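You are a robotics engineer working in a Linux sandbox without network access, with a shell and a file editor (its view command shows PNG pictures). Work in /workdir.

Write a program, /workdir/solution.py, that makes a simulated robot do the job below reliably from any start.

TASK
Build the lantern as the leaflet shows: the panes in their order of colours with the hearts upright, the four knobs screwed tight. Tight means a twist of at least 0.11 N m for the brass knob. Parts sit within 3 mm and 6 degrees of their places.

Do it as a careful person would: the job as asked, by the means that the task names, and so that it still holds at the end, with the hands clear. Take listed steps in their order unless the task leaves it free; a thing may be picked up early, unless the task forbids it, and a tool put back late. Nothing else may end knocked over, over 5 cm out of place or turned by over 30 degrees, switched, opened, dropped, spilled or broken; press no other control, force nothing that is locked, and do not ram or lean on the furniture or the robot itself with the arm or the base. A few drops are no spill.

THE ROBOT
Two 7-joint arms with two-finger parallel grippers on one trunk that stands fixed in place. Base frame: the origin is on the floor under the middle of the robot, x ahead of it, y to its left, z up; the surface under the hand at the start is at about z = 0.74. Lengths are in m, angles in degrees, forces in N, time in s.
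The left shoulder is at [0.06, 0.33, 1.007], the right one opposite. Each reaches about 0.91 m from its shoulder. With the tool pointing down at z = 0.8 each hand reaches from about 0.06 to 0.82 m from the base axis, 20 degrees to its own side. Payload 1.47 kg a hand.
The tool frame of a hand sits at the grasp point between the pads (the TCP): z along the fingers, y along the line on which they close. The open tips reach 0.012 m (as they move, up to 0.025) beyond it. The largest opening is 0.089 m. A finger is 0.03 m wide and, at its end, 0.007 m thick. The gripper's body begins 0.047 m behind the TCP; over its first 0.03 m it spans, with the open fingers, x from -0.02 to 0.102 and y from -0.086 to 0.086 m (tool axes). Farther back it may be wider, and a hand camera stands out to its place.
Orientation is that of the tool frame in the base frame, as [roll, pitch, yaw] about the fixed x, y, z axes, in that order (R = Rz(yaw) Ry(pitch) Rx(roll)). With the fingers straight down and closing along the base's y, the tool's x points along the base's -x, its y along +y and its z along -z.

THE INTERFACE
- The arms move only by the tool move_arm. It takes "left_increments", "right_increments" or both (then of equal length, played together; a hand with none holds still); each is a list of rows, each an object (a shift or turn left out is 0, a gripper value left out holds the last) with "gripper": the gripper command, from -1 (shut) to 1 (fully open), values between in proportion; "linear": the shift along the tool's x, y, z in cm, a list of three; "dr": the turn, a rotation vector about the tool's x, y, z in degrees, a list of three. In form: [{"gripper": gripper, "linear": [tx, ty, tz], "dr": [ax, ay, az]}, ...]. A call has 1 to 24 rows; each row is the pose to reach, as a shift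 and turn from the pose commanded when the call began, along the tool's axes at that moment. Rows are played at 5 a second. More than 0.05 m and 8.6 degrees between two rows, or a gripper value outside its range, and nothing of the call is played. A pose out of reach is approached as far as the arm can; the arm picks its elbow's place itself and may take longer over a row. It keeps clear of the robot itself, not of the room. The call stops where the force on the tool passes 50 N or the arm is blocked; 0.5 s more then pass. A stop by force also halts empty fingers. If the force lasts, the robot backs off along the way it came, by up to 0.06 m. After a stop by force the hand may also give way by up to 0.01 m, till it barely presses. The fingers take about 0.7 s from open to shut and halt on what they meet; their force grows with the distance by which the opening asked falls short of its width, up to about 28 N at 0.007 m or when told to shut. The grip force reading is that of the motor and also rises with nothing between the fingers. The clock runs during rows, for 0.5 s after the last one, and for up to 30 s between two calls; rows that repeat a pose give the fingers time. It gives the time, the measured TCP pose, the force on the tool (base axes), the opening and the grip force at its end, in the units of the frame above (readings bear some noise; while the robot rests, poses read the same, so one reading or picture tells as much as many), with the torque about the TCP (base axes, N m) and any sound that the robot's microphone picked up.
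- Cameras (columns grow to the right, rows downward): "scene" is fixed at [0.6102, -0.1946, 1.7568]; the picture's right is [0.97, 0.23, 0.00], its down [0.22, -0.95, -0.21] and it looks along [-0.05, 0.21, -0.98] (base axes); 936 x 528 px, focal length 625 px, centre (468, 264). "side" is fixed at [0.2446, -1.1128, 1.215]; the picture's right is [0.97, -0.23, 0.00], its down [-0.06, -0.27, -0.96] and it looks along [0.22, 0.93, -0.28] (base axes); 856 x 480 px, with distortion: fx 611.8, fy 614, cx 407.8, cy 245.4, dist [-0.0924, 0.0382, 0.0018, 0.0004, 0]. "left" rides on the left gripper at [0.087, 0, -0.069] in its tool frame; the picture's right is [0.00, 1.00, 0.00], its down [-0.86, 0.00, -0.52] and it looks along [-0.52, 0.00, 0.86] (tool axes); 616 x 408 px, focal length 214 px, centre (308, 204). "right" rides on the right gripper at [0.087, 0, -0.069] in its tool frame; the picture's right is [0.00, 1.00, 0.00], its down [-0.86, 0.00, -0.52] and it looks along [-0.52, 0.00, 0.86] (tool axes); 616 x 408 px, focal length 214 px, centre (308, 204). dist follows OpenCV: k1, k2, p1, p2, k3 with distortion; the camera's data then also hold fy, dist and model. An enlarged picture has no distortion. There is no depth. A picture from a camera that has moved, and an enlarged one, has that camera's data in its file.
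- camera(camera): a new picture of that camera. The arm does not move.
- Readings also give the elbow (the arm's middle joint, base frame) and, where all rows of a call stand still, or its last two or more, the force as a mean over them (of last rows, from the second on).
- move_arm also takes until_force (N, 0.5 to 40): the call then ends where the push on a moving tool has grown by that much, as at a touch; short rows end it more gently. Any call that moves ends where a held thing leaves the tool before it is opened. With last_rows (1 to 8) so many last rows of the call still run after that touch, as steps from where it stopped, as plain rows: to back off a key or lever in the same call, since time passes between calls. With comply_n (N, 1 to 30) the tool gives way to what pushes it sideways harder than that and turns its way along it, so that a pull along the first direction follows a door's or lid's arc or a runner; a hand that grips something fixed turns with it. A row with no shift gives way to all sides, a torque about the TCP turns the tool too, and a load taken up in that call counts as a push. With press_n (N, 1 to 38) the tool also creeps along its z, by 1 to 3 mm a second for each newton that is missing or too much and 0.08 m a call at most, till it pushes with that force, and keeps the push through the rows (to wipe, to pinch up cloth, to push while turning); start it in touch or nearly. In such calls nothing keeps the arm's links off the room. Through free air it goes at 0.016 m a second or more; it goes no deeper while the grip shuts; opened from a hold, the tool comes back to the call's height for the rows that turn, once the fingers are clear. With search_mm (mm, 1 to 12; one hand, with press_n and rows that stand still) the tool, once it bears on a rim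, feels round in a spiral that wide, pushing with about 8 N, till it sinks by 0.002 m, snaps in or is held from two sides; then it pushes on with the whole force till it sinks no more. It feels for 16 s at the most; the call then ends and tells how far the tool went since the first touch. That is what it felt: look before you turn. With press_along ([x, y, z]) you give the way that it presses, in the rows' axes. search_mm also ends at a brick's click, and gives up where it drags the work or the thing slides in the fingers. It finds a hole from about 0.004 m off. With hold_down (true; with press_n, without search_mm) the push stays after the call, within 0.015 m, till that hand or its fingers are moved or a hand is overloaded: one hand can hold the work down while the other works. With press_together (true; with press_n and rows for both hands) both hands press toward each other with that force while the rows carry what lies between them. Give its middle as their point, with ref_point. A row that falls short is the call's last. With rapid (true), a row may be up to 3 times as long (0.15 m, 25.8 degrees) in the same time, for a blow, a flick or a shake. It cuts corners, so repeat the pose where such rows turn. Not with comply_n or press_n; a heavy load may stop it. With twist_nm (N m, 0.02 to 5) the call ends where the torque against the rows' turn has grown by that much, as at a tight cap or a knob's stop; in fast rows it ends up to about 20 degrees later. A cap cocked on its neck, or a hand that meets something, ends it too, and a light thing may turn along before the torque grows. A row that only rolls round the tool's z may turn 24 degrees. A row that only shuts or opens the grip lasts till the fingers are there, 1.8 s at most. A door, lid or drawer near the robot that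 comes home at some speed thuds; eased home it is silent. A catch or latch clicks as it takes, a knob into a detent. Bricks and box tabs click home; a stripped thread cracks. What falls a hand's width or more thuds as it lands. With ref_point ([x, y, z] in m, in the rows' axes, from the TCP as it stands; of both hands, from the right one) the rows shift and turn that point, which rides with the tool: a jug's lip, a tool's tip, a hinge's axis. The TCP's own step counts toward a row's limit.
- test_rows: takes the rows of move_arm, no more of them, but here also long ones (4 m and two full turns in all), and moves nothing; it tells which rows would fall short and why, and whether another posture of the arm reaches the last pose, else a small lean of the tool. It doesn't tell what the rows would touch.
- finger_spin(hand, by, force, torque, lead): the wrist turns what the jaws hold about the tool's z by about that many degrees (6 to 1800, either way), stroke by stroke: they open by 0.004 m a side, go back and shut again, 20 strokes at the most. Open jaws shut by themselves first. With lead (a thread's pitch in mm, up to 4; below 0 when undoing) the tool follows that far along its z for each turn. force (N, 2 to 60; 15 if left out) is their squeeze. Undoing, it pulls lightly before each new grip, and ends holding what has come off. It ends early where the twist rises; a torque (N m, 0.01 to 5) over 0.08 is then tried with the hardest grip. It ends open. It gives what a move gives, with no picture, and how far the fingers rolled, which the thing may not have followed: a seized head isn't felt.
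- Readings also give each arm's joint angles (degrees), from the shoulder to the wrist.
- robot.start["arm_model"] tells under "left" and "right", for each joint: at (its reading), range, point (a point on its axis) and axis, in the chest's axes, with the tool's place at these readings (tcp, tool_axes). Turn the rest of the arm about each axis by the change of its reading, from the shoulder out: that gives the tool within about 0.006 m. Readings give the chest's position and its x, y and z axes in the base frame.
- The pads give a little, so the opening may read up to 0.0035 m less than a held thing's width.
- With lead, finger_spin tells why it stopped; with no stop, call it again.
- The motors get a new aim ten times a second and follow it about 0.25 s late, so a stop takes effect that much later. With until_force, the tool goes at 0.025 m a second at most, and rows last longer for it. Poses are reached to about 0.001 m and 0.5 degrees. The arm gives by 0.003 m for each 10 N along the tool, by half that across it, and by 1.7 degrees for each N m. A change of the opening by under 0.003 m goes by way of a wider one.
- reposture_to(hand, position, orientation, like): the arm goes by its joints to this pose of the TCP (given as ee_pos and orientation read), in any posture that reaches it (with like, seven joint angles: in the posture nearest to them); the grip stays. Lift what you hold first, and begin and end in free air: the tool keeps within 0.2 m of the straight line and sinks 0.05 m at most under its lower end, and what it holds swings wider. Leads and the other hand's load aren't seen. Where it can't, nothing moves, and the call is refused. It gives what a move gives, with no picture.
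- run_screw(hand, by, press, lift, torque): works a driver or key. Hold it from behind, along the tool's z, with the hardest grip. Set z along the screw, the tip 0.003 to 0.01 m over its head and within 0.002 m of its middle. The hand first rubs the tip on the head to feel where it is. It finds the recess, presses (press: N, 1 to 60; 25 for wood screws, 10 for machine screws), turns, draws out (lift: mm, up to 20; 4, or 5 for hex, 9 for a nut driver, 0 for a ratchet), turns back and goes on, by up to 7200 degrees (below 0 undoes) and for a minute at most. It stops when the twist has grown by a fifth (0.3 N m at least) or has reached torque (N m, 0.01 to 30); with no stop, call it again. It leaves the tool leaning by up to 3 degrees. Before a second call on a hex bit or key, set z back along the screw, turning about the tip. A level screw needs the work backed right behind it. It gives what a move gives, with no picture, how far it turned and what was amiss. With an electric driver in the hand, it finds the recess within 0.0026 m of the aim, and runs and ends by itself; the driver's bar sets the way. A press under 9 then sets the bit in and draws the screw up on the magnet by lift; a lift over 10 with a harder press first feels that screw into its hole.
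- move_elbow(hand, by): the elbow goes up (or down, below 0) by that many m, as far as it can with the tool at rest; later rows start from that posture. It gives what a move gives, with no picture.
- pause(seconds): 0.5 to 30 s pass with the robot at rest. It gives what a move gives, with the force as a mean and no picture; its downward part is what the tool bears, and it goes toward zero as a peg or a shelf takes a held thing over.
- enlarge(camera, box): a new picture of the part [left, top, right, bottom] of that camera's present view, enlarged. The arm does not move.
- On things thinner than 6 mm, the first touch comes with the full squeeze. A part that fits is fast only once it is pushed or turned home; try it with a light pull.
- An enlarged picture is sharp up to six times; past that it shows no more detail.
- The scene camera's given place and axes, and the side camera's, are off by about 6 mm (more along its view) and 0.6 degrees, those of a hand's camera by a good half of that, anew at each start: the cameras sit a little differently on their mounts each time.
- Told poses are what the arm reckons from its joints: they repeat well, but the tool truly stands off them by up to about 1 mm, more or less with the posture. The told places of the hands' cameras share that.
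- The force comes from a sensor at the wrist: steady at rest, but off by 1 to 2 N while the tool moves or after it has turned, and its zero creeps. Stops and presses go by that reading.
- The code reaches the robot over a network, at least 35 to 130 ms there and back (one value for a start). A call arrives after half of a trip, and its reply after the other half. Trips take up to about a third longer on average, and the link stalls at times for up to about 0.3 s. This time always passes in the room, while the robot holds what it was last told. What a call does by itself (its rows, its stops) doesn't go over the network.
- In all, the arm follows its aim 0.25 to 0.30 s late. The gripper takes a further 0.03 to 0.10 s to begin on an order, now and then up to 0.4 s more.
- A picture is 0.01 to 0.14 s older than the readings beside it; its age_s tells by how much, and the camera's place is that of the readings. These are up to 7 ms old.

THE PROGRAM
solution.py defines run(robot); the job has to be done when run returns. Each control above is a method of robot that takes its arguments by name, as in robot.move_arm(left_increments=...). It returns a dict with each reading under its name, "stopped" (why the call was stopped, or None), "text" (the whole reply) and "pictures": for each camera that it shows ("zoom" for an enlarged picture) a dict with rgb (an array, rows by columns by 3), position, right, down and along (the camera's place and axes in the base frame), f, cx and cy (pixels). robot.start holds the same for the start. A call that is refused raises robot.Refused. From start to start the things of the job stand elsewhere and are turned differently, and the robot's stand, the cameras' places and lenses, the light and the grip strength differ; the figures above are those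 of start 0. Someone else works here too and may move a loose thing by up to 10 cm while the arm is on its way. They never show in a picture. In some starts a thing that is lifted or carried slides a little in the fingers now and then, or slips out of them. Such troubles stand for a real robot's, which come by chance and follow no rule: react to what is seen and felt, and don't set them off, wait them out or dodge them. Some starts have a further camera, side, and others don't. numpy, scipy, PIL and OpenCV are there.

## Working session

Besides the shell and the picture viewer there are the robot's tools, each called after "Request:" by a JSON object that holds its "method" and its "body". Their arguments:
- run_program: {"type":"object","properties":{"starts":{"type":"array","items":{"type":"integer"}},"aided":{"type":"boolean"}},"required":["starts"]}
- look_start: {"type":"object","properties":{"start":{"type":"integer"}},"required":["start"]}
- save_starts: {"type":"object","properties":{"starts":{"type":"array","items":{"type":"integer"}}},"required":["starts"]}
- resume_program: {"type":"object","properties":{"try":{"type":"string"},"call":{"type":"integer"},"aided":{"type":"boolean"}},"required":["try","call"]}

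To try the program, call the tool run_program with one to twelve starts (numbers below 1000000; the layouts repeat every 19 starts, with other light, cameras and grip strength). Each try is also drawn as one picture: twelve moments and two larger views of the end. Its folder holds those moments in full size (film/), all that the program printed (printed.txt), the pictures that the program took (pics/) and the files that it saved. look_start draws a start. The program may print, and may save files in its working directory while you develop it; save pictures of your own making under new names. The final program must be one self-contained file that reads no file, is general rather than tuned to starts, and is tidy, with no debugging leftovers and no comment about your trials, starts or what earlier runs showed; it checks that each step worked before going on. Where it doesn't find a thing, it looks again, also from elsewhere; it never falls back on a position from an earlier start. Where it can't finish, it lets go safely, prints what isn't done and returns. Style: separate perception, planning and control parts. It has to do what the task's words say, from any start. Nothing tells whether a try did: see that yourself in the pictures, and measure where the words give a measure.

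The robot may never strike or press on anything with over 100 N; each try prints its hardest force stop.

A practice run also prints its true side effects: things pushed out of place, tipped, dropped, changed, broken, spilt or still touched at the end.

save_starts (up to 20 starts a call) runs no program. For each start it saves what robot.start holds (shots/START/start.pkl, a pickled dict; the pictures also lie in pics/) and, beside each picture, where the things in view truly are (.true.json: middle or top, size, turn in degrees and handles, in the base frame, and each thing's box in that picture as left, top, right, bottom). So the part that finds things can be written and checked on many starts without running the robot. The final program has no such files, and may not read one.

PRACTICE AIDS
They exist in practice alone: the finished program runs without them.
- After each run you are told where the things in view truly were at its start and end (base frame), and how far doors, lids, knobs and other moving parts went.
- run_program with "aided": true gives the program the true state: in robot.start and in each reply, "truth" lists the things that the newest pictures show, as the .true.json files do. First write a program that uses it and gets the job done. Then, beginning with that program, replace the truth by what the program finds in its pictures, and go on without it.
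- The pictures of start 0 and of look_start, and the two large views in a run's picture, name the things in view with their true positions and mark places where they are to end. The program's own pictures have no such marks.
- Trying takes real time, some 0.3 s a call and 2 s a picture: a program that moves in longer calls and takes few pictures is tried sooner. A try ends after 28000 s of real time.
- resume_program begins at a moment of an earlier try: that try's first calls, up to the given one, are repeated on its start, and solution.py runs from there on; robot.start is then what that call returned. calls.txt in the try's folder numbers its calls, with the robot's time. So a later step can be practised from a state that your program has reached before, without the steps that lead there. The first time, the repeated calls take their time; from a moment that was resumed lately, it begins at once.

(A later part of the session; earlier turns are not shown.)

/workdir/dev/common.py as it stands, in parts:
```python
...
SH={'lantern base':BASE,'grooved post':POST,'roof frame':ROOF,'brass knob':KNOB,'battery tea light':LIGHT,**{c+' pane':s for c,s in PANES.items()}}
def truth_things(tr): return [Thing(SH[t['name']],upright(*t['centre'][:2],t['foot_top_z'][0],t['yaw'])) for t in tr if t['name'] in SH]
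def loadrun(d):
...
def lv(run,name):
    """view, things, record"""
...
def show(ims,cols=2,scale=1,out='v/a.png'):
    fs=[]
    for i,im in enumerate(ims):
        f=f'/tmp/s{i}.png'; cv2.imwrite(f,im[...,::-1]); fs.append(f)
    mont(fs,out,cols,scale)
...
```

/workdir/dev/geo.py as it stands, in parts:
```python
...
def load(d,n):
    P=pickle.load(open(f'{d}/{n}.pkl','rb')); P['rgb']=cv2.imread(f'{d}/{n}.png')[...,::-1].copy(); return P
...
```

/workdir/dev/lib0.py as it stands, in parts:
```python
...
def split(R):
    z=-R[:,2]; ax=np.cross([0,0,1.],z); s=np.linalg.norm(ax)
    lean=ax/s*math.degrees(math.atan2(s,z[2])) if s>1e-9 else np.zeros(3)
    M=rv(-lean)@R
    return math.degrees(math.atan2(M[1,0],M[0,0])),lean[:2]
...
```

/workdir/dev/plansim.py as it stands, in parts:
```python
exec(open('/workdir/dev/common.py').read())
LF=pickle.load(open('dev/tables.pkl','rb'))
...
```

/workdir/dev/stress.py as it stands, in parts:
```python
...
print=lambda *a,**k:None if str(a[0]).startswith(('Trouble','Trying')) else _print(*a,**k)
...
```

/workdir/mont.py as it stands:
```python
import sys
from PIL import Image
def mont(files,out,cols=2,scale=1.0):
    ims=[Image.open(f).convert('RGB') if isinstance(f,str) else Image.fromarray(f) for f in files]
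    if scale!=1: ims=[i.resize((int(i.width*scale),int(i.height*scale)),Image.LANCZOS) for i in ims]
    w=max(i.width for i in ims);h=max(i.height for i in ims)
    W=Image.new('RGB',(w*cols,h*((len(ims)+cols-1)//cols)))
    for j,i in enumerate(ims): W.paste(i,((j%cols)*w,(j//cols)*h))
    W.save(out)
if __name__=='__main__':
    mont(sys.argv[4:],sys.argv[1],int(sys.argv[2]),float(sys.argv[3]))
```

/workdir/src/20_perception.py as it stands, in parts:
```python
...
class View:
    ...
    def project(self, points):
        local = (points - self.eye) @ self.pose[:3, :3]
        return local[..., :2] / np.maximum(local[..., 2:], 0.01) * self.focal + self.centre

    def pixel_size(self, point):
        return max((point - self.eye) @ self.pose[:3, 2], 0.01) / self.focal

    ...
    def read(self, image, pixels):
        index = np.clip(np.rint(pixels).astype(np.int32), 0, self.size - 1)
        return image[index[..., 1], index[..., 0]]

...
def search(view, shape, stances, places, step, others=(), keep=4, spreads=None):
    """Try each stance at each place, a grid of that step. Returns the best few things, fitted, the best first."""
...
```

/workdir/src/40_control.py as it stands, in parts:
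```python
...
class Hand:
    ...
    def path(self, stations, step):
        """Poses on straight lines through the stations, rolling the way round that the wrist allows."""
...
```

Request:
{"method": "run_program", "body": {"starts": [200,201,202,203,204,205,206,207], "aided": true}}

```text
start 200: the program ran to its end; ended at 1254 s after 466 calls; force stops 0; side effects: none; picture: runs/019_start200/film.png
truly, at the start (base frame, m): lantern base middle [0.525, 0.054, 0.806], turned -105.0 degrees; grooved post middle [0.578, 0.235, 0.802], turned -94.0 degrees; grooved post middle [0.574, 0.176, 0.802], turned -4.0 degrees; grooved post middle [0.637, 0.231, 0.802], turned -94.0 degrees; grooved post middle [0.633, 0.171, 0.802], turned 176.0 degrees; red pane middle [0.579, -0.15, 0.799], turned -91.0 degrees; yellow pane middle [0.489, -0.149, 0.799], turned -91.0 degrees; blue pane middle [0.624, -0.15, 0.799], turned -91.0 degrees; green pane middle [0.534, -0.149, 0.799], turned -91.0 degrees; battery tea light middle [0.506, 0.212, 0.759], turned 152.0 degrees; roof frame middle [0.619, 0.408, 0.764], turned -97.0 degrees; brass knob middle [0.648, 0.022, 0.753], turned -115.0 degrees; brass knob middle [0.48, -0.07, 0.753], turned -3.0 degrees; brass knob middle [0.552, -0.238, 0.753], turned -54.0 degrees; brass knob middle [0.42, -0.116, 0.753], turned -95.0 degrees; pane rack middle [0.557, -0.149, 0.754], turned -91.0 degrees
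truly, at the end (base frame, m): lantern base middle [0.525, 0.054, 0.806], turned -105.0 degrees; grooved post middle [0.578, 0.235, 0.802], turned -94.0 degrees; grooved post middle [0.581, 0.085, 0.808], turned 165.0 degrees; grooved post middle [0.637, 0.231, 0.802], turned -94.0 degrees; grooved post middle [0.585, -0.046, 0.75], turned -24.0 degrees; red pane middle [0.579, -0.15, 0.799], turned -91.0 degrees; yellow pane middle [0.489, -0.149, 0.799], turned -91.0 degrees; blue pane middle [0.624, -0.15, 0.799], turned -91.0 degrees; green pane middle [0.534, -0.149, 0.799], turned -91.0 degrees; battery tea light middle [0.526, 0.054, 0.777], turned 153.0 degrees; roof frame middle [0.525, 0.054, 0.854], turned -105.0 degrees; brass knob middle [0.648, 0.022, 0.753], turned -115.0 degrees; brass knob middle [0.48, -0.07, 0.753], turned -3.0 degrees; brass knob middle [0.552, -0.238, 0.753], turned -57.0 degrees; brass knob middle [0.423, -0.114, 0.753], turned -87.0 degrees; roof rest middle [0.619, 0.408, 0.75], turned -97.0 degrees
FAILED back right post Trouble('there is no way to move the post')
FAILED roof frame Lost('the roof frame is not where it was seen')
FAILED back left knob Lost('the lantern is not where it was seen')
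Not done: the back right post is not in place, the front right post is not in place, the front left post is not in place, the blue pane is not in place, the green pane is not in place, the yellow pane is not in place, the red pane is not in place, the roof frame is not in place, the back left knob is not in place, the back right knob is not in place, the front right knob is not in place, the front left knob is not in place.

start 201: the program ran to its end; ended at 1404 s after 657 calls; force stops 0; side effects: none; picture: runs/019_start201/film.png
truly, at the start (base frame, m): lantern base middle [0.669, -0.01, 0.806], turned -49.0 degrees; grooved post middle [0.589, 0.193, 0.802], turned -108.0 degrees; grooved post middle [0.571, 0.136, 0.802], turned -18.0 degrees; grooved post middle [0.646, 0.175, 0.802], turned -108.0 degrees; grooved post middle [0.628, 0.118, 0.802], turned 162.0 degrees; red pane middle [0.703, -0.154, 0.799], turned -85.0 degrees; yellow pane middle [0.614, -0.161, 0.799], turned -85.0 degrees; blue pane middle [0.748, -0.15, 0.799], turned -85.0 degrees; green pane middle [0.658, -0.157, 0.799], turned -85.0 degrees; battery tea light middle [0.545, -0.025, 0.759], turned -2.0 degrees; roof frame middle [0.637, 0.319, 0.764], turned -108.0 degrees; brass knob middle [0.726, -0.293, 0.753], turned -143.0 degrees; brass knob middle [0.676, -0.236, 0.753], turned -38.0 degrees; brass knob middle [0.54, -0.172, 0.753], turned -125.0 degrees; brass knob middle [0.572, -0.278, 0.753], turned 50.0 degrees; pane rack middle [0.681, -0.155, 0.754], turned -85.0 degrees
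truly, at the end (base frame, m): lantern base middle [0.579, 0.01, 0.806], turned -89.0 degrees; grooved post middle [0.535, -0.035, 0.808], turned 2.0 degrees; grooved post middle [0.624, -0.034, 0.808], turned 91.0 degrees; grooved post middle [0.534, 0.055, 0.808], turned -89.0 degrees; grooved post middle [0.623, 0.055, 0.808], turned 179.0 degrees; red pane middle [0.535, 0.01, 0.807], turned -90.0 degrees; yellow pane middle [0.58, -0.034, 0.807], turned 0.0 degrees; blue pane middle [0.761, -0.149, 0.768], turned 0.0 degrees; green pane middle [0.579, 0.055, 0.807], turned 0.0 degrees; battery tea light middle [0.579, 0.011, 0.777], turned 49.0 degrees; roof frame middle [0.579, 0.01, 0.862], turned -90.0 degrees; brass knob middle [0.682, -0.161, 0.771], turned -143.0 degrees; brass knob middle [0.534, -0.036, 0.883], turned -49.0 degrees; brass knob middle [0.623, 0.055, 0.883], turned 11.0 degrees; brass knob middle [0.624, -0.035, 0.883], turned 81.0 degrees
FAILED blue pane Trouble('the blue pane has moved')
FAILED front left knob Trouble('there is no way to move the knob')
Not done: the blue pane is not in place, the front left knob is not in place.

start 202: the program ran to its end; ended at 1690 s after 829 calls; force stops 0; side effects: none; picture: runs/019_start202/film.png
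truly, at the start (base frame, m): lantern base middle [0.637, 0.191, 0.806], turned -100.0 degrees; grooved post middle [0.609, 0.37, 0.802], turned -78.0 degrees; grooved post middle [0.621, 0.311, 0.802], turned 12.0 degrees; grooved post middle [0.667, 0.382, 0.802], turned -78.0 degrees; grooved post middle [0.68, 0.324, 0.802], turned -168.0 degrees; red pane middle [0.587, -0.01, 0.799], turned -96.0 degrees; yellow pane middle [0.498, 0.0, 0.799], turned -96.0 degrees; blue pane middle [0.632, -0.015, 0.799], turned -96.0 degrees; green pane middle [0.542, -0.005, 0.799], turned -96.0 degrees; battery tea light middle [0.514, 0.223, 0.759], turned -142.0 degrees; roof frame middle [0.622, 0.5, 0.764], turned -95.0 degrees; brass knob middle [0.719, -0.136, 0.753], turned -150.0 degrees; brass knob middle [0.599, -0.091, 0.753], turned 162.0 degrees; brass knob middle [0.516, -0.1, 0.753], turned -14.0 degrees; brass knob middle [0.558, -0.158, 0.753], turned 139.0 degrees; pane rack middle [0.565, -0.007, 0.754], turned -96.0 degrees
truly, at the end (base frame, m): lantern base middle [0.529, 0.111, 0.806], turned -89.0 degrees; grooved post middle [0.484, 0.155, 0.808], turned -90.0 degrees; grooved post middle [0.486, 0.065, 0.808], turned 0.0 degrees; grooved post middle [0.574, 0.158, 0.808], turned -179.0 degrees; grooved post middle [0.576, 0.068, 0.808], turned 91.0 degrees; red pane middle [0.587, -0.01, 0.799], turned -96.0 degrees; yellow pane middle [0.494, 0.001, 0.799], turned -96.0 degrees; blue pane middle [0.56, 0.077, 0.8], turned 160.0 degrees; green pane middle [0.529, 0.156, 0.807], turned -178.0 degrees; battery tea light middle [0.529, 0.112, 0.777], turned -98.0 degrees; roof frame middle [0.529, 0.111, 0.862], turned -178.0 degrees; brass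 knob middle [0.485, 0.065, 0.883], turned 163.0 degrees; brass knob middle [0.515, -0.041, 0.753], turned 106.0 degrees; brass knob middle [0.575, 0.067, 0.883], turned -98.0 degrees; brass knob middle [0.573, 0.157, 0.883], turned -86.0 degrees; roof rest middle [0.622, 0.5, 0.75], turned -95.0 degrees
FAILED blue pane Trouble('there is no way to move the blue pane')
FAILED yellow pane Trouble('there is no way to move the yellow pane')
FAILED red pane Trouble('there is no way to move the red pane')
FAILED front left knob Trouble('there is no way to move the knob')
Not done: the blue pane is not in place, the yellow pane is not in place, the red pane is not in place, the front left knob is not in place.

start 203: the program ran to its end; ended at 2379 s after 1031 calls; force stops 0; side effects: none; picture: runs/019_start203/film.png
truly, at the start (base frame, m): lantern base middle [0.54, 0.044, 0.806], turned -15.0 degrees; grooved post middle [0.481, 0.25, 0.802], turned -101.0 degrees; grooved post middle [0.469, 0.192, 0.802], turned -11.0 degrees; grooved post middle [0.54, 0.239, 0.802], turned -101.0 degrees; grooved post middle [0.528, 0.18, 0.802], turned 169.0 degrees; red pane middle [0.596, -0.102, 0.799], turned -90.0 degrees; yellow pane middle [0.506, -0.102, 0.799], turned -90.0 degrees; blue pane middle [0.641, -0.103, 0.799], turned -90.0 degrees; green pane middle [0.551, -0.102, 0.799], turned -90.0 degrees; battery tea light middle [0.415, 0.008, 0.759], turned 174.0 degrees; roof frame middle [0.651, 0.388, 0.764], turned -69.0 degrees; brass knob middle [0.691, -0.236, 0.753], turned -62.0 degrees; brass knob middle [0.573, -0.249, 0.753], turned 75.0 degrees; brass knob middle [0.686, -0.182, 0.753], turned 62.0 degrees; brass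 knob middle [0.426, -0.185, 0.753], turned -127.0 degrees; post stand middle [0.504, 0.215, 0.757], turned -101.0 degrees
truly, at the end (base frame, m): lantern base middle [0.537, 0.049, 0.806], turned -14.0 degrees; grooved post middle [0.569, 0.066, 0.773], turned -107.0 degrees; grooved post middle [0.592, 0.081, 0.808], turned 165.0 degrees; grooved post middle [0.539, 0.239, 0.802], turned -101.0 degrees; grooved post middle [0.57, -0.005, 0.808], turned 77.0 degrees; red pane middle [0.596, -0.102, 0.799], turned -90.0 degrees; yellow pane middle [0.506, -0.102, 0.799], turned -90.0 degrees; blue pane middle [0.581, 0.038, 0.831], turned -104.0 degrees; green pane middle [0.551, -0.102, 0.799], turned -90.0 degrees; battery tea light middle [0.515, 0.336, 0.754], turned -139.0 degrees; roof frame middle [0.536, 0.05, 0.874], turned -104.0 degrees; brass knob middle [0.691, -0.236, 0.753], turned -62.0 degrees; brass knob middle [0.573, -0.249, 0.753], turned 75.0 degrees; brass knob middle [0.686, -0.182, 0.753], turned 62.0 degrees; brass knob middle [0.427, -0.181, 0.753], turned -130.0 degrees
FAILED front right post Trouble('there is no way to move the post')
FAILED tea light Lost('the tea light is not where it was seen')
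FAILED roof frame Trouble('there is no way to move the roof frame')
FAILED back left knob Trouble('nothing bears the knob')
Not done: the front right post is not in place, the front left post is not in place, the tea light is not in place, the green pane is not in place, the yellow pane is not in place, the red pane is not in place, the roof frame is not in place, the back left knob is not in place, the back right knob is not in place, the front right knob is not in place, the front left knob is not in place.

start 204: the program ran to its end; ended at 1260 s after 612 calls; force stops 0; side effects: none; picture: runs/019_start204/film.png
truly, at the start (base frame, m): lantern base middle [0.589, 0.049, 0.806], turned -87.0 degrees; grooved post middle [0.544, 0.216, 0.802], turned -93.0 degrees; grooved post middle [0.541, 0.156, 0.802], turned -3.0 degrees; grooved post middle [0.604, 0.213, 0.802], turned -93.0 degrees; grooved post middle [0.601, 0.153, 0.802], turned 177.0 degrees; red pane middle [0.595, -0.157, 0.799], turned -85.0 degrees; yellow pane middle [0.505, -0.165, 0.799], turned -85.0 degrees; blue pane middle [0.64, -0.153, 0.799], turned -85.0 degrees; green pane middle [0.55, -0.161, 0.799], turned -85.0 degrees; battery tea light middle [0.441, -0.008, 0.759], turned -154.0 degrees; roof frame middle [0.651, 0.362, 0.764], turned -82.0 degrees; brass knob middle [0.63, -0.261, 0.753], turned -154.0 degrees; brass knob middle [0.535, -0.077, 0.753], turned -166.0 degrees; brass knob middle [0.513, -0.249, 0.753], turned 164.0 degrees; brass knob middle [0.435, -0.281, 0.753], turned -118.0 degrees; pane rack middle [0.573, -0.159, 0.754], turned -85.0 degrees
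truly, at the end (base frame, m): lantern base middle [0.559, 0.035, 0.806], turned -88.0 degrees; grooved post middle [0.513, 0.079, 0.808], turned -91.0 degrees; grooved post middle [0.603, 0.082, 0.808], turned -178.0 degrees; grooved post middle [0.515, -0.011, 0.808], turned 3.0 degrees; grooved post middle [0.605, -0.008, 0.808], turned 89.0 degrees; red pane middle [0.513, 0.034, 0.807], turned -89.0 degrees; yellow pane middle [0.67, -0.019, 0.757], turned -91.0 degrees; blue pane middle [0.605, 0.037, 0.807], turned -89.0 degrees; green pane middle [0.557, 0.081, 0.807], turned 2.0 degrees; battery tea light middle [0.559, 0.035, 0.777], turned 177.0 degrees; roof frame middle [0.558, 0.036, 0.862], turned -179.0 degrees; brass knob middle [0.603, 0.082, 0.883], turned 103.0 degrees; brass knob middle [0.515, -0.011, 0.883], turned 53.0 degrees; brass knob middle [0.605, -0.008, 0.883], turned 133.0 degrees; brass knob middle [0.589, 0.056, 0.769], turned -143.0 degrees
FAILED yellow pane Trouble('there is no way to move the yellow pane')
FAILED front left knob Trouble('there is no way to move the knob')
Not done: the yellow pane is not in place, the front left knob is not in place.

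start 205: the program ran to its end; ended at 1433 s after 529 calls; force stops 0; side effects: none; picture: runs/019_start205/film.png
truly, at the start (base frame, m): lantern base middle [0.599, 0.034, 0.806], turned -92.0 degrees; grooved post middle [0.513, 0.285, 0.802], turned -92.0 degrees; grooved post middle [0.511, 0.225, 0.802], turned -2.0 degrees; grooved post middle [0.573, 0.283, 0.802], turned -92.0 degrees; grooved post middle [0.571, 0.223, 0.802], turned 178.0 degrees; red pane middle [0.548, -0.123, 0.799], turned -98.0 degrees; yellow pane middle [0.459, -0.111, 0.799], turned -98.0 degrees; blue pane middle [0.592, -0.129, 0.799], turned -98.0 degrees; green pane middle [0.503, -0.117, 0.799], turned -98.0 degrees; battery tea light middle [0.521, 0.159, 0.759], turned -130.0 degrees; roof frame middle [0.584, 0.4, 0.764], turned -96.0 degrees; brass knob middle [0.494, -0.041, 0.753], turned -24.0 degrees; brass knob middle [0.55, -0.243, 0.753], turned -33.0 degrees; brass knob middle [0.473, -0.222, 0.753], turned 108.0 degrees; brass knob middle [0.47, 0.025, 0.753], turned -155.0 degrees; roof rest middle [0.584, 0.4, 0.75], turned -96.0 degrees
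truly, at the end (base frame, m): lantern base middle [0.573, 0.015, 0.806], turned -92.0 degrees; grooved post middle [0.513, 0.285, 0.802], turned -92.0 degrees; grooved post middle [0.511, 0.225, 0.802], turned -2.0 degrees; grooved post middle [0.621, 0.138, 0.75], turned 28.0 degrees; grooved post middle [0.571, 0.223, 0.802], turned 178.0 degrees; red pane middle [0.548, -0.123, 0.799], turned -98.0 degrees; yellow pane middle [0.459, -0.111, 0.799], turned -98.0 degrees; blue pane middle [0.592, -0.129, 0.799], turned -98.0 degrees; green pane middle [0.503, -0.117, 0.799], turned -98.0 degrees; battery tea light middle [0.573, 0.014, 0.777], turned -118.0 degrees; roof frame middle [0.587, 0.373, 0.764], turned -95.0 degrees; brass knob middle [0.67, -0.198, 0.753], turned -7.0 degrees; brass knob middle [0.55, -0.243, 0.753], turned -33.0 degrees; brass knob middle [0.473, -0.222, 0.753], turned 108.0 degrees; brass knob middle [0.559, 0.046, 0.772], turned -49.0 degrees; roof rest middle [0.584, 0.4, 0.75], turned -96.0 degrees
FAILED back left post Trouble('there is no way to move the post')
FAILED roof frame Trouble("the roof frame doesn't fit as it is held")
FAILED back left knob Trouble('there is no way to move the knob')
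Not done: the back left post is not in place, the back right post is not in place, the front right post is not in place, the front left post is not in place, the blue pane is not in place, the green pane is not in place, the yellow pane is not in place, the red pane is not in place, the roof frame is not in place, the back left knob is not in place, the back right knob is not in place, the front right knob is not in place, the front left knob is not in place.

start 206: the program ran to its end; ended at 1072 s after 418 calls; force stops 0; side effects: none; picture: runs/019_start206/film.png
truly, at the start (base frame, m): lantern base middle [0.531, -0.042, 0.806], turned -108.0 degrees; grooved post middle [0.566, 0.163, 0.802], turned -93.0 degrees; grooved post middle [0.563, 0.103, 0.802], turned -3.0 degrees; grooved post middle [0.626, 0.16, 0.802], turned -93.0 degrees; grooved post middle [0.623, 0.1, 0.802], turned 177.0 degrees; red pane middle [0.579, -0.254, 0.799], turned -104.0 degrees; yellow pane middle [0.492, -0.233, 0.799], turned -104.0 degrees; blue pane middle [0.623, -0.265, 0.799], turned -104.0 degrees; green pane middle [0.535, -0.244, 0.799], turned -104.0 degrees; battery tea light middle [0.707, 0.216, 0.759], turned -173.0 degrees; roof frame middle [0.486, 0.293, 0.764], turned -73.0 degrees; brass knob middle [0.752, -0.341, 0.753], turned -135.0 degrees; brass knob middle [0.73, -0.282, 0.753], turned 84.0 degrees; brass knob middle [0.51, -0.16, 0.753], turned -105.0 degrees; brass knob middle [0.514, -0.36, 0.753], turned 173.0 degrees; pane rack middle [0.557, -0.249, 0.754], turned -104.0 degrees
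truly, at the end (base frame, m): lantern base middle [0.533, -0.04, 0.806], turned -109.0 degrees; grooved post middle [0.561, -0.097, 0.808], turned 70.0 degrees; grooved post middle [0.591, -0.012, 0.808], turned 161.0 degrees; grooved post middle [0.707, 0.188, 0.752], turned 90.0 degrees; grooved post middle [0.625, 0.099, 0.802], turned 172.0 degrees; red pane middle [0.579, -0.254, 0.799], turned -104.0 degrees; yellow pane middle [0.492, -0.233, 0.799], turned -104.0 degrees; blue pane middle [0.576, -0.055, 0.807], turned -109.0 degrees; green pane middle [0.535, -0.244, 0.799], turned -104.0 degrees; battery tea light middle [0.534, -0.039, 0.777], turned 163.0 degrees; roof frame middle [0.557, 0.167, 0.754], turned -93.0 degrees; brass knob middle [0.847, -0.361, 0.753], turned -127.0 degrees; brass knob middle [0.73, -0.282, 0.753], turned 84.0 degrees; brass knob middle [0.51, -0.16, 0.753], turned -105.0 degrees; brass knob middle [0.59, -0.012, 0.883], turned -170.0 degrees; roof rest middle [0.486, 0.293, 0.75], turned -73.0 degrees
FAILED front right post Trouble('there is no way to move the post')
FAILED roof frame Trouble("the roof frame can't be taken as planned")
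FAILED back right knob Lost('the knob is not where it was seen')
Not done: the front right post is not in place, the front left post is not in place, the green pane is not in place, the yellow pane is not in place, the red pane is not in place, the roof frame is not in place, the back right knob is not in place, the front right knob is not in place, the front left knob is not in place.

start 207: the program ran to its end; ended at 1218 s after 587 calls; force stops 0; side effects: none; picture: runs/019_start207/film.png
truly, at the start (base frame, m): lantern base middle [0.511, -0.054, 0.806], turned -143.0 degrees; grooved post middle [0.553, 0.129, 0.802], turned -92.0 degrees; grooved post middle [0.551, 0.069, 0.802], turned -2.0 degrees; grooved post middle [0.613, 0.127, 0.802], turned -92.0 degrees; grooved post middle [0.611, 0.067, 0.802], turned 178.0 degrees; red pane middle [0.606, -0.197, 0.799], turned -82.0 degrees; yellow pane middle [0.517, -0.21, 0.799], turned -82.0 degrees; blue pane middle [0.651, -0.191, 0.799], turned -82.0 degrees; green pane middle [0.562, -0.204, 0.799], turned -82.0 degrees; battery tea light middle [0.44, 0.128, 0.759], turned -50.0 degrees; roof frame middle [0.517, 0.294, 0.764], turned -81.0 degrees; brass knob middle [0.678, -0.275, 0.753], turned 126.0 degrees; brass knob middle [0.491, -0.288, 0.753], turned 127.0 degrees; brass knob middle [0.449, -0.263, 0.753], turned -85.0 degrees; brass knob middle [0.474, -0.345, 0.753], turned 23.0 degrees; pane rack middle [0.584, -0.201, 0.754], turned -82.0 degrees
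truly, at the end (base frame, m): lantern base middle [0.512, -0.055, 0.806], turned -143.0 degrees; grooved post middle [0.503, -0.118, 0.808], turned 33.0 degrees; grooved post middle [0.449, -0.047, 0.808], turned -53.0 degrees; grooved post middle [0.521, 0.007, 0.808], turned -144.0 degrees; grooved post middle [0.575, -0.064, 0.808], turned 127.0 degrees; red pane middle [0.476, -0.082, 0.807], turned -53.0 degrees; yellow pane middle [0.54, -0.091, 0.807], turned -143.0 degrees; blue pane middle [0.548, -0.028, 0.807], turned -53.0 degrees; green pane middle [0.485, -0.02, 0.807], turned 37.0 degrees; battery tea light middle [0.512, -0.055, 0.777], turned -73.0 degrees; roof frame middle [0.46, 0.093, 0.75], turned -123.0 degrees; brass knob middle [0.575, -0.065, 0.883], turned 113.0 degrees; brass knob middle [0.456, -0.268, 0.753], turned -7.0 degrees; brass knob middle [0.503, -0.118, 0.883], turned 159.0 degrees; brass knob middle [0.521, 0.008, 0.883], turned -11.0 degrees; roof rest middle [0.517, 0.294, 0.75], turned -81.0 degrees
FAILED roof frame Trouble('there is no way to move the roof frame')
FAILED front left knob Lost('the knob is not where it was seen')
Not done: the roof frame is not in place, the front left knob is not in place.
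```

```bash
cd /workdir; cat > dev/drops.py <<'E'
import pickle,sys,re,numpy as np,glob,os
N={'post':'grooved post','tea light':'battery tea light','knob':'brass knob'}
for d in sorted(glob.glob(f'/workdir/runs/{sys.argv[1]}*')):
    V=pickle.load(open(d+'/views.pkl','rb')); txt=open(d+'/log.txt').read()
    for blk in txt.split('=====')[1:]:
        if 'DROPPED' not in blk and 'slipped' not in blk and 'FAILED' not in blk: continue
        m=re.search(r'(#\d+) DROPPED (.*) \[(.*)\|',blk); ev=[]
        for l in blk.split('\n'):
            if 'TROUBLE' in l: ev.append(re.sub(r'the |(tea light|roof frame|\w+ pane|post|knob) ?|(back|front) (left|right) ','',l.split('TROUBLE ')[1])[:22])
            elif 'plan_drag' in l: ev.append('drag' if not l.endswith('None') else 'nodrag')
            elif 'set_down' in l: ev.append('set')
        print(os.path.basename(d)[-3:],blk.split('\n')[0][9:],m and (m.group(1),m.group(3)),'FAILED' if 'FAILED' in blk else 'OK','|'.join(ev)[:230])
E
python3 dev/drops.py 019
```

```text
200 back right post ('#65', '569.5 25.9 988.4') FAILED slipped out of fingers|doesn't sit in its pla|is not where it was se|nodrag|there is no way to mov|nodrag|there is no way to mov|nodrag|there is no way to mov
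200 roof frame None FAILED lantern is not where i|doesn't sit in its pla|is not where it was se|is not where it was se|is not where it was se|is not where it was se
200 back left knob None FAILED lantern is not where i|set|lantern is not where i|set|lantern is not where i|set|lantern is not where i|set|lantern is not where i|set
201 front left post ('#136', '533.4 56.2 963.6') OK slipped out of fingers
201 blue pane ('#179', '623.2 4.7 948.8') FAILED right hand was stopped|sticks on its way down|sticks on its way down|doesn't fit as it is h|set|nodrag|there is no way to mov|has moved|has moved|has moved
201 back right knob ('#528', '570.2 -276.5 900.4') OK slipped out of fingers
201 front right knob ('#580', '617.0 -145.2 953.8') OK slipped out of fingers
201 front left knob None FAILED there is no way to mov|there is no way to mov|there is no way to mov|there is no way to mov|there is no way to mov
202 front right post ('#142', '572.5 287.2 988.4') OK slipped out of fingers|drag|set
202 tea light ('#243', '527.6 112.4 797.4') OK left hand was stopped:
202 blue pane ('#263', '570.4 117.8 952.7') FAILED slipped out of fingers|doesn't sit in its pla|there is no way to mov|nodrag|there is no way to mov|there is no way to mov|there is no way to mov
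202 yellow pane None FAILED sticks on its way down|sticks on its way down|sticks on its way down|doesn't fit as it is h|set|nodrag|there is no way to mov|nodrag|there is no way to mov|nodrag|there is no way to mov|nodrag|there is no way to mov
202 red pane None FAILED there is no way to mov|there is no way to mov|there is no way to mov|there is no way to mov|there is no way to mov
202 front right knob ('#700', '490.6 61.3 952.4') OK slipped out of fingers|doesn't sit in its pla|drag|is not where it was se
202 front left knob None FAILED there is no way to mov|there is no way to mov|there is no way to mov|there is no way to mov|there is no way to mov
203 front right post ('#88', '483.3 14.0 964.9') FAILED slipped out of fingers|doesn't sit in its pla|nodrag|there is no way to mov|nodrag|there is no way to mov|nodrag|there is no way to mov|nodrag|there is no way to mov
203 tea light ('#486', '540.4 45.4 808.5') FAILED set|set|set|set|set|set|set|no hand can bring to i|set|set|set|set|set|set|set|no hand can bring to i|left hand was stopped:|left hand was stopped:|doesn't go in|doesn't fit as it is h|slipped out of fingers|set|set|set|is not whe
203 blue pane ('#668', '582.2 28.8 949.0') OK right hand was stopped|right hand was stopped|pane's first corner do|doesn't fit as it is h|set|is not where it was se|is not where it was se|is not where it was se
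203 roof frame None FAILED left hand was stopped:|lantern is not where i|lantern is not where i|doesn't sit in its pla|is not where it was se|nodrag|there is no way to mov|nodrag|there is no way to mov|nodrag|there is no way to mov
203 back left knob ('#992', '591.5 82.6 922.8') FAILED left hand was stopped:|nothing bears |nothing bears |nothing bears |nothing bears |nothing bears 
204 front left post ('#116', '513.9 78.4 962.4') OK slipped out of fingers
204 yellow pane ('#192', '556.3 -36.7 987.9') FAILED slipped out of fingers|doesn't sit in its pla|fingers shut to 0 mm i|nodrag|there is no way to mov|nodrag|there is no way to mov|nodrag|there is no way to mov
204 back left knob ('#361', '591.3 56.1 930.6') OK slipped out of fingers|doesn't sit in its pla|nodrag|there is no way to mov
204 front right knob ('#467', '519.3 -10.0 954.3') OK slipped out of fingers|doesn't sit in its pla|is not where it was se|set
204 front left knob None FAILED there is no way to mov|there is no way to mov|nodrag|there is no way to mov|there is no way to mov|nodrag|there is no way to mov
205 back left post ('#81', '608.8 115.1 988.2') FAILED slipped out of fingers|drag|nodrag|there is no way to mov|nodrag|there is no way to mov|nodrag|there is no way to mov|nodrag|there is no way to mov
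205 roof frame None FAILED nothing bears |nothing bears |nothing bears |doesn't fit as it is h|slipped out of fingers|nothing bears |nothing bears |nothing bears |doesn't fit as it is h|set|nothing bears |nothing bears |nothing bears |doesn't fit as it is h
205 back left knob ('#439', '536.7 40.2 930.6') FAILED slipped out of fingers|nodrag|there is no way to mov|nodrag|there is no way to mov|nodrag|there is no way to mov|nodrag|there is no way to mov
206 front right post ('#82', '609.3 135.8 988.2') FAILED slipped out of fingers|nodrag|there is no way to mov|nodrag|there is no way to mov|nodrag|there is no way to mov|nodrag|there is no way to mov
206 roof frame None FAILED slipped out of fingers|can't be taken as plan|can't be taken as plan|can't be taken as plan|can't be taken as plan
206 back right knob None FAILED has moved|is not where it was se|nodrag|there is no way to mov|is not where it was se|is not where it was se
207 front right post ('#94', '501.9 -117.7 979.9') OK slipped out of fingers
207 green pane ('#172', '561.8 -204.2 962.3') OK slipped out of fingers
207 roof frame ('#274', '470.2 0.8 926.8') FAILED slipped out of fingers|nodrag|there is no way to mov|nodrag|there is no way to mov|nodrag|there is no way to mov|nodrag|there is no way to mov
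207 back left knob ('#370', '443.2 -254.3 921.4') OK slipped out of fingers
207 front left knob ('#475', '490.6 -281.7 953.9') FAILED slipped out of fingers|is not where it was se|is not where it was se|is not where it was se|is not where it was se
```

```bash
cd /workdir && cat > /tmp/t4.py <<'E'
exec(open('/workdir/dev/common.py').read())
import os,re
ims=[]
for d in sorted(glob.glob('runs/019_*')):
    run=os.path.basename(d); V=pickle.load(open(d+'/views.pkl','rb'))
    for blk in open(d+'/log.txt').read().split('=====')[1:]:
        if 'FAILED' not in blk: continue
        name=blk.split('\n')[0][9:]
        if (run[-3:],name) in [('200','roof frame'),('200','back left knob'),('203','roof frame'),('203','back left knob'),('205','roof frame'),('202','yellow pane'),('202','red pane')]: continue
        P=re.findall(r'pin_down (v\d+) (v\d+)? ?(.*?) -> (.*)',blk); G=[p for p in P if not p[3].startswith('None')]
        if not P: print(run,name,'no pin'); continue
        p=(G or P)[-1]; v,T,r=lv(run,p[0]); im=(255*(v.rgb/255.)**.7).astype(np.uint8)
        xyz=np.array(re.findall(r'\[(\S+) (\S+) (\S+)\|',p[2])[0],float)/1000
        t=min([t for t in r['truth'] if name.split()[-1] in t['name']] or [dict(centre=[0,0,0],tilt=0,foot_top_z=0)],key=lambda t:np.linalg.norm(t['centre']-xyz))
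        print(len(ims),run[-3:],name,p[0],p[3],'| true',t['centre'],t['tilt'],t['foot_top_z'])
        im=cv2.resize(im,(462,306),interpolation=cv2.INTER_AREA); cv2.putText(im,f'{len(ims)} {run[-3:]}',(5,20),0,.7,(255,255,0),2); ims.append(im)
show(ims,4)
E
python3 /tmp/t4.py
```

```text
0 200 back right post v036 post [577.9 235.2 752.0|-0.1 -0.0 -93.5] 0.96 tilt 0 | true [0.605, 0.203, 0.757] 0 [0.74, 0.774]
1 201 blue pane v074 blue pane [790.4 -139.1 746.5|-6.1 -38.3 -86.6] 0.62 tilt 39 | true [0.762, -0.149, 0.769] 93 [0.741, 0.797]
019_start201 front left knob no pin
2 202 blue pane v071 blue pane [548.1 66.4 742.5|0.3 6.6 93.2] 0.68 tilt 7 | true [0.556, 0.077, 0.8] 92 [0.76, 0.84]
3 202 front left knob v142 knob [515.8 -40.7 741.5|3.9 -0.7 76.3] 0.93 tilt 4 | true [0.515, -0.041, 0.753] 3 [0.74, 0.767]
4 203 front right post v033 post [616.5 43.7 772.5|-24.4 -83.6 -11.8] 0.38 tilt 87 | true [0.569, 0.057, 0.773] 92 [0.761, 0.785]
5 203 tea light v131 tea light [489.7 356.1 751.4|7.1 17.4 -3.6] 0.57 tilt 19 | true [0.493, 0.348, 0.754] 133 [0.723, 0.785]
6 204 yellow pane v059 yellow pane [623.4 -18.4 739.8|1.2 71.7 -92.6] 0.82 tilt 72 | true [0.67, -0.019, 0.757] 72 [0.739, 0.775]
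7 204 front left knob v109 knob [671.7 -46.7 749.8|-4.3 -87.1 -92.9] 0.65 tilt 87 | true [0.589, 0.056, 0.769] 90 [0.755, 0.783]
8 205 back left post v053 post [511.1 224.9 751.8|0.0 -0.0 -1.6] 0.91 tilt 0 | true [0.542, 0.254, 0.757] 0 [0.74, 0.774]
9 205 back left knob v097 knob [557.4 52.0 783.7|-23.7 -6.0 -16.5] 0.92 tilt 156 | true [0.559, 0.046, 0.772] 155 [0.754, 0.79]
10 206 front right post v038 post [621.8 100.0 752.0|0.1 -0.0 177.9] 0.97 tilt 0 | true [0.594, 0.132, 0.757] 0 [0.74, 0.774]
11 206 roof frame v060 roof frame [556.9 166.9 750.8|-4.7 -5.3 87.0] 0.98 tilt 7 | true [0.557, 0.167, 0.754] 7 [0.74, 0.769]
12 206 back right knob v071 knob [504.4 -210.5 783.3|-66.8 19.6 -19.2] 0.59 tilt 110 | true [0.51, -0.16, 0.753] 0 [0.74, 0.766]
13 207 roof frame v063 roof frame [461.1 92.7 745.7|-0.1 -5.1 -32.8] 0.95 tilt 5 | true [0.46, 0.093, 0.75] 5 [0.738, 0.761]
14 207 front left knob v096 None None | true [0.575, -0.065, 0.883] 0 [0.87, 0.896]
```

View /workdir/v/a.png

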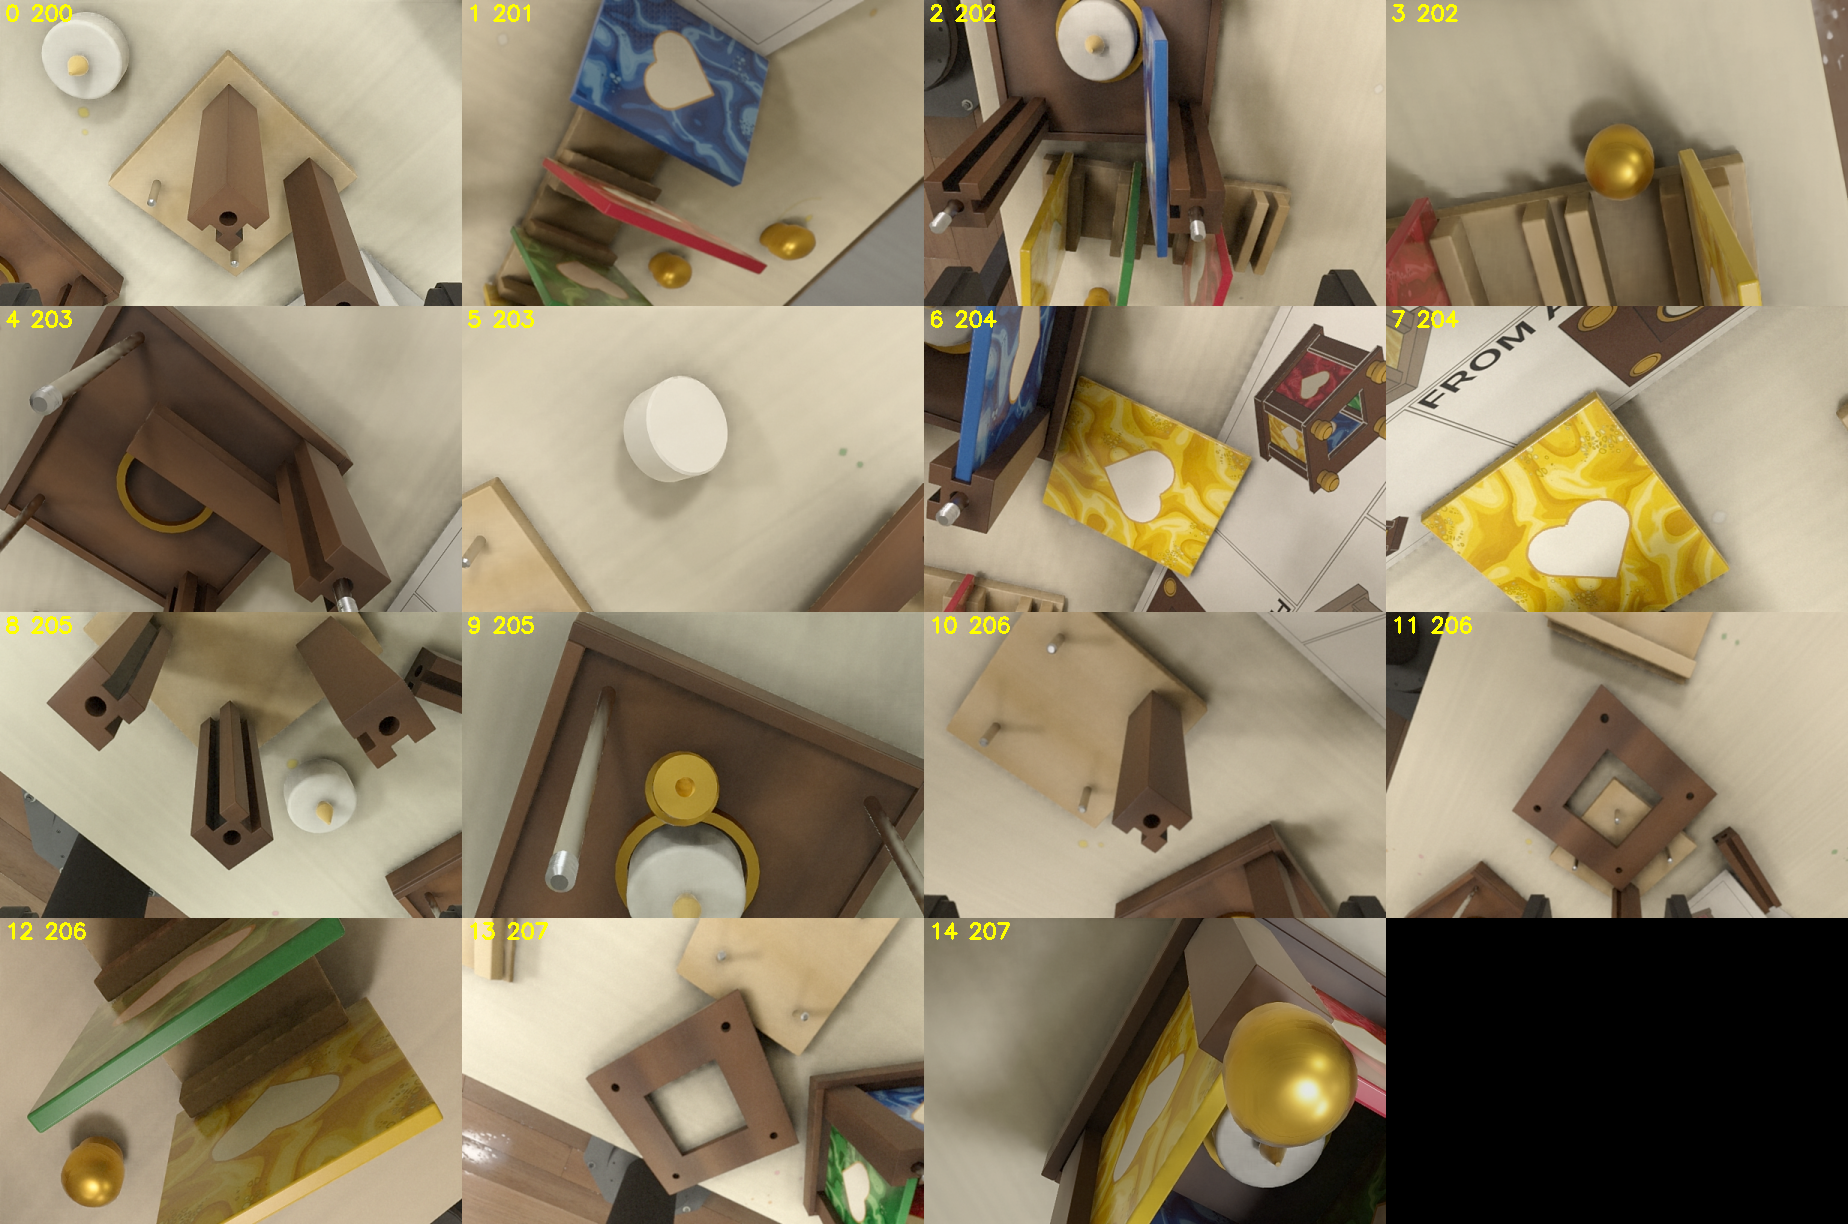

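```bash
cd /workdir && cat > /tmp/t5.py <<'E'
exec(open('/workdir/dev/common.py').read())
import os,re
ims=[]
for run,name,c in [('200','back right post',(.585,-.046)),('205','back left post',(.621,.138)),('206','front right post',(.707,.188)),('203','front right post',(.569,.057)),('204','yellow pane',(.67,-.019)),('207','front left knob',(.456,-.268)),('201','front left knob',(.682,-.161)),('206','back right knob',(.8,-.33))]:
    d='runs/019_start'+run
    blk=[b for b in open(d+'/log.txt').read().split('=====') if name in b.split('\n')[0]][0]
    S=[l for l in blk.split('\n') if ' seek ' in l]; n=re.search(r'v\d+',S[0]).group(0)
    print(run,name,re.sub(r'\|[^\]]*','',S[0])[:200])
    if run in('205','207','206'): print('\n'.join(l[:170] for l in blk.split('\n')[:22] if re.search('pin_down|drag|feel|TROUBLE|refind',l)))
    v,T,r=lv('019_start'+run,n); u=v.project(np.array([*c,.75])); k=int(.2/v.pixel_size(np.array([*c,.75])))
    im=cv2.getRectSubPix(v.rgb,(2*k,2*k),tuple(u)); im=cv2.resize((255*(im/255.)**.7).astype(np.uint8),(400,400)); cv2.putText(im,run,(5,20),0,.7,(255,0,0),2); ims.append(im)
show(ims,4)
E
python3 /tmp/t5.py; grep -c "left the tool" runs/019*/log.txt; grep -h -A1 "STOP.*row.*left the tool" runs/019*/log.txt | cut -c1-90
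```

```text
200 back right post  194 #87 seek True v018 post [636.6 232.3 752.0] 0.97 post [566.4 -90.9 749.3] 0.00 post [569.8 -87.7 763.2] 0.00
205 back left post  206 #96 seek True v017 post [623.4 169.8 748.6] 0.00 post [573.2 224.8 747.0] 0.00 post [515.4 287.6 744.2] 0.00 post [513.8 227.2 743.7] 0.00
 175 #74 refind v015 post [573.8 282.8 751.0|-0.1 -0.1 -91.7] 0.81 [ 0.6 -1.1 -1. ]
 187 #78   feel False off [ 0.1 -0.1 -0.5] F [ 0.  -0.1  0.2] w 37.5
 197 #82 TROUBLE the post slipped out of the fingers
 246 #102 pin_down v018 v019 post [623.4 169.8 748.6|78.2 39.6 27.9] 0.00 -> post [622.7 168.9 749.4|79.5 42.1 117.4] 0.96 tilt 90
 266 #106 pin_down v020 v021 post [573.2 224.8 747.0|-0.0 -0.1 -1.1] 0.00 -> post [571.3 223.2 752.0|0.0 -0.1 178.1] 0.95 tilt 0
 285 #110 pin_down v022 v023 post [515.4 287.6 744.2|-0.2 0.0 178.1] 0.00 -> post [512.9 285.0 751.9|0.0 0.0 -91.6] 0.97 tilt 0
 308 #114 pin_down v024 v025 post [513.8 227.2 743.7|-0.2 0.0 177.4] 0.00 -> post [511.2 225.0 751.9|0.0 -0.0 -1.5] 0.93 tilt 0
 308 #114 plan_drag post [622.7 168.9 749.4|79.5 42.1 117.4] 0.96 ('left', '[646.1 124.7 783.7|0.0 -0.0 180.0]', array([-26.,  15.,   0.]))
 342 #117   feel True off [ 0.4 -0.1  5.8] F [0.1 0.3 0.7] w 0.0
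 358 #124 pin_down v026 v027 post [596.7 183.9 749.4|79.5 42.1 117.4] 0.00 -> post [644.6 94.9 750.2|-79.4 -42.0 -152.0] 0.96 tilt 90
 358 #124 plan_drag post [644.6 94.9 750.2|-79.4 -42.0 -152.0] 0.96 None
 358 #124 TROUBLE there is no way to move the post
206 front right post  220 #95 seek True v020 post [622.6 99.9 751.1] 0.00 post [659.1 201.5 763.2] 0.00
 190 #75 refind v018 post [623.9 159.0 751.1|-0.1 0.1 -93.1] 0.92 [-2.2 -0.8 -0.9]
 202 #79   feel False off [ 0.  -0.3 -0.7] F [0.2 0.  0.1] w 38.0
 211 #83 TROUBLE the post slipped out of the fingers
 261 #101 pin_down v021 v022 post [622.6 99.9 751.1|-0.0 0.1 87.6] 0.00 -> post [622.2 100.1 752.2|0.1 -0.0 177.8] 0.97 tilt 0
 280 #105 pin_down v023 v024 post [659.1 201.5 763.2|21.8 79.8 71.8] 0.00 -> post [658.8 197.5 747.7|21.8 82.5 58.5] 0.96 tilt 85
 280 #105 plan_drag post [658.8 197.5 747.7|21.8 82.5 58.5] 0.96 None
 280 #105 TROUBLE there is no way to move the post
 343 #123 pin_down v026 v027 post [756.0 174.4 764.4|21.9 80.0 -108.1] 0.00 -> post [658.0 198.5 750.4|22.7 83.4 57.6] 0.99 tilt 86
 363 #127 pin_down v028 v029 post [622.6 99.9 751.1|-0.0 0.1 87.5] 0.00 -> post [622.3 100.3 752.2|0.1 -0.1 177.8] 0.97 tilt 0
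 363 #127 plan_drag post [658.0 198.5 750.4|22.7 83.4 57.6] 0.99 None
 363 #127 TROUBLE there is no way to move the post
203 front right post  240 #109 seek True v023 post [539.4 240.9 752.0] 0.92 post [615.8 45.7 758.9] 0.00
204 yellow pane  446 #213 seek True v044 yellow pane [624.3 -41.5 734.8] 0.00
207 front left knob 1068 #491 seek True v082 knob [457.4 -267.9 755.2] 0.00
1044 #466 refind v080 knob [491.8 -288.4 739.7|0.3 0.1 0.0] 0.94 [ 0.  -0.6 -0.3]
1054 #472   feel False off [-0.1  0.  -0. ] F [-0.1 -0.2  0. ] w 38.4
1062 #476 TROUBLE the knob slipped out of the fingers
1085 #497 pin_down v083 v084 knob [457.4 -267.9 755.2|-10.9 -16.0 -120.4] 0.00 -> None None
1085 #497 TROUBLE the knob is not where it was seen
1115 #518 pin_down v086 v087 knob [820.4 56.9 776.4|11.9 -35.2 117.2] 0.00 -> None None
1115 #518 TROUBLE the knob is not where it was seen
201 front left knob 1392 #638 seek True v121 knob [682.0 -163.1 740.0] 0.85
206 back right knob  958 #360 seek True v070 knob [728.4 -282.4 740.0] 0.95 knob [509.3 -159.5 740.0] 0.92 knob [488.2 -228.4 761.5] 0.00
 932 #340 refind v066 knob [752.5 -340.8 739.8|0.2 -0.1 -0.0] 0.96 [ 2.6  0.5 -0.2]
 937 #342 TROUBLE the knob has moved
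 950 #348 pin_down v068 v069 knob [752.5 -340.8 739.8|0.2 -0.1 -0.0] 0.00 -> None None
 950 #348 TROUBLE the knob is not where it was seen
 978 #366 pin_down v071 v072 knob [488.2 -228.4 761.5|48.9 -72.7 123.6] 0.00 -> knob [504.4 -210.5 783.3|-66.8 19.6 -19.2] 0.59 tilt 110
 978 #366 plan_drag knob [504.4 -210.5 783.3|-66.8 19.6 -19.2] 0.59 None
 978 #366 TROUBLE there is no way to move the knob
1012 #384 pin_down v074 v075 knob [496.5 -227.6 760.8|-81.7 32.5 158.3] 0.00 -> None None
1012 #384 TROUBLE the knob is not where it was seen
1055 #409 pin_down v078 v079 knob [489.2 -244.3 775.2|42.5 -14.0 160.6] 0.00 -> None None
1055 #409 TROUBLE the knob is not where it was seen
runs/019_start200/log.txt:0
runs/019_start201/log.txt:1
runs/019_start202/log.txt:1
runs/019_start203/log.txt:3
runs/019_start204/log.txt:0
runs/019_start205/log.txt:1
runs/019_start206/log.txt:1
runs/019_start207/log.txt:0
 896 #269 STOP stopped in row 21 (left hand): the held thing left the tool; the commanded 
 898 #270 TROUBLE the roof frame slipped out of the fingers
--
 685 #233 STOP stopped in row 14 (left hand): the held thing left the tool; the commanded 
 686 #234 TROUBLE the roof frame slipped out of the fingers
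```

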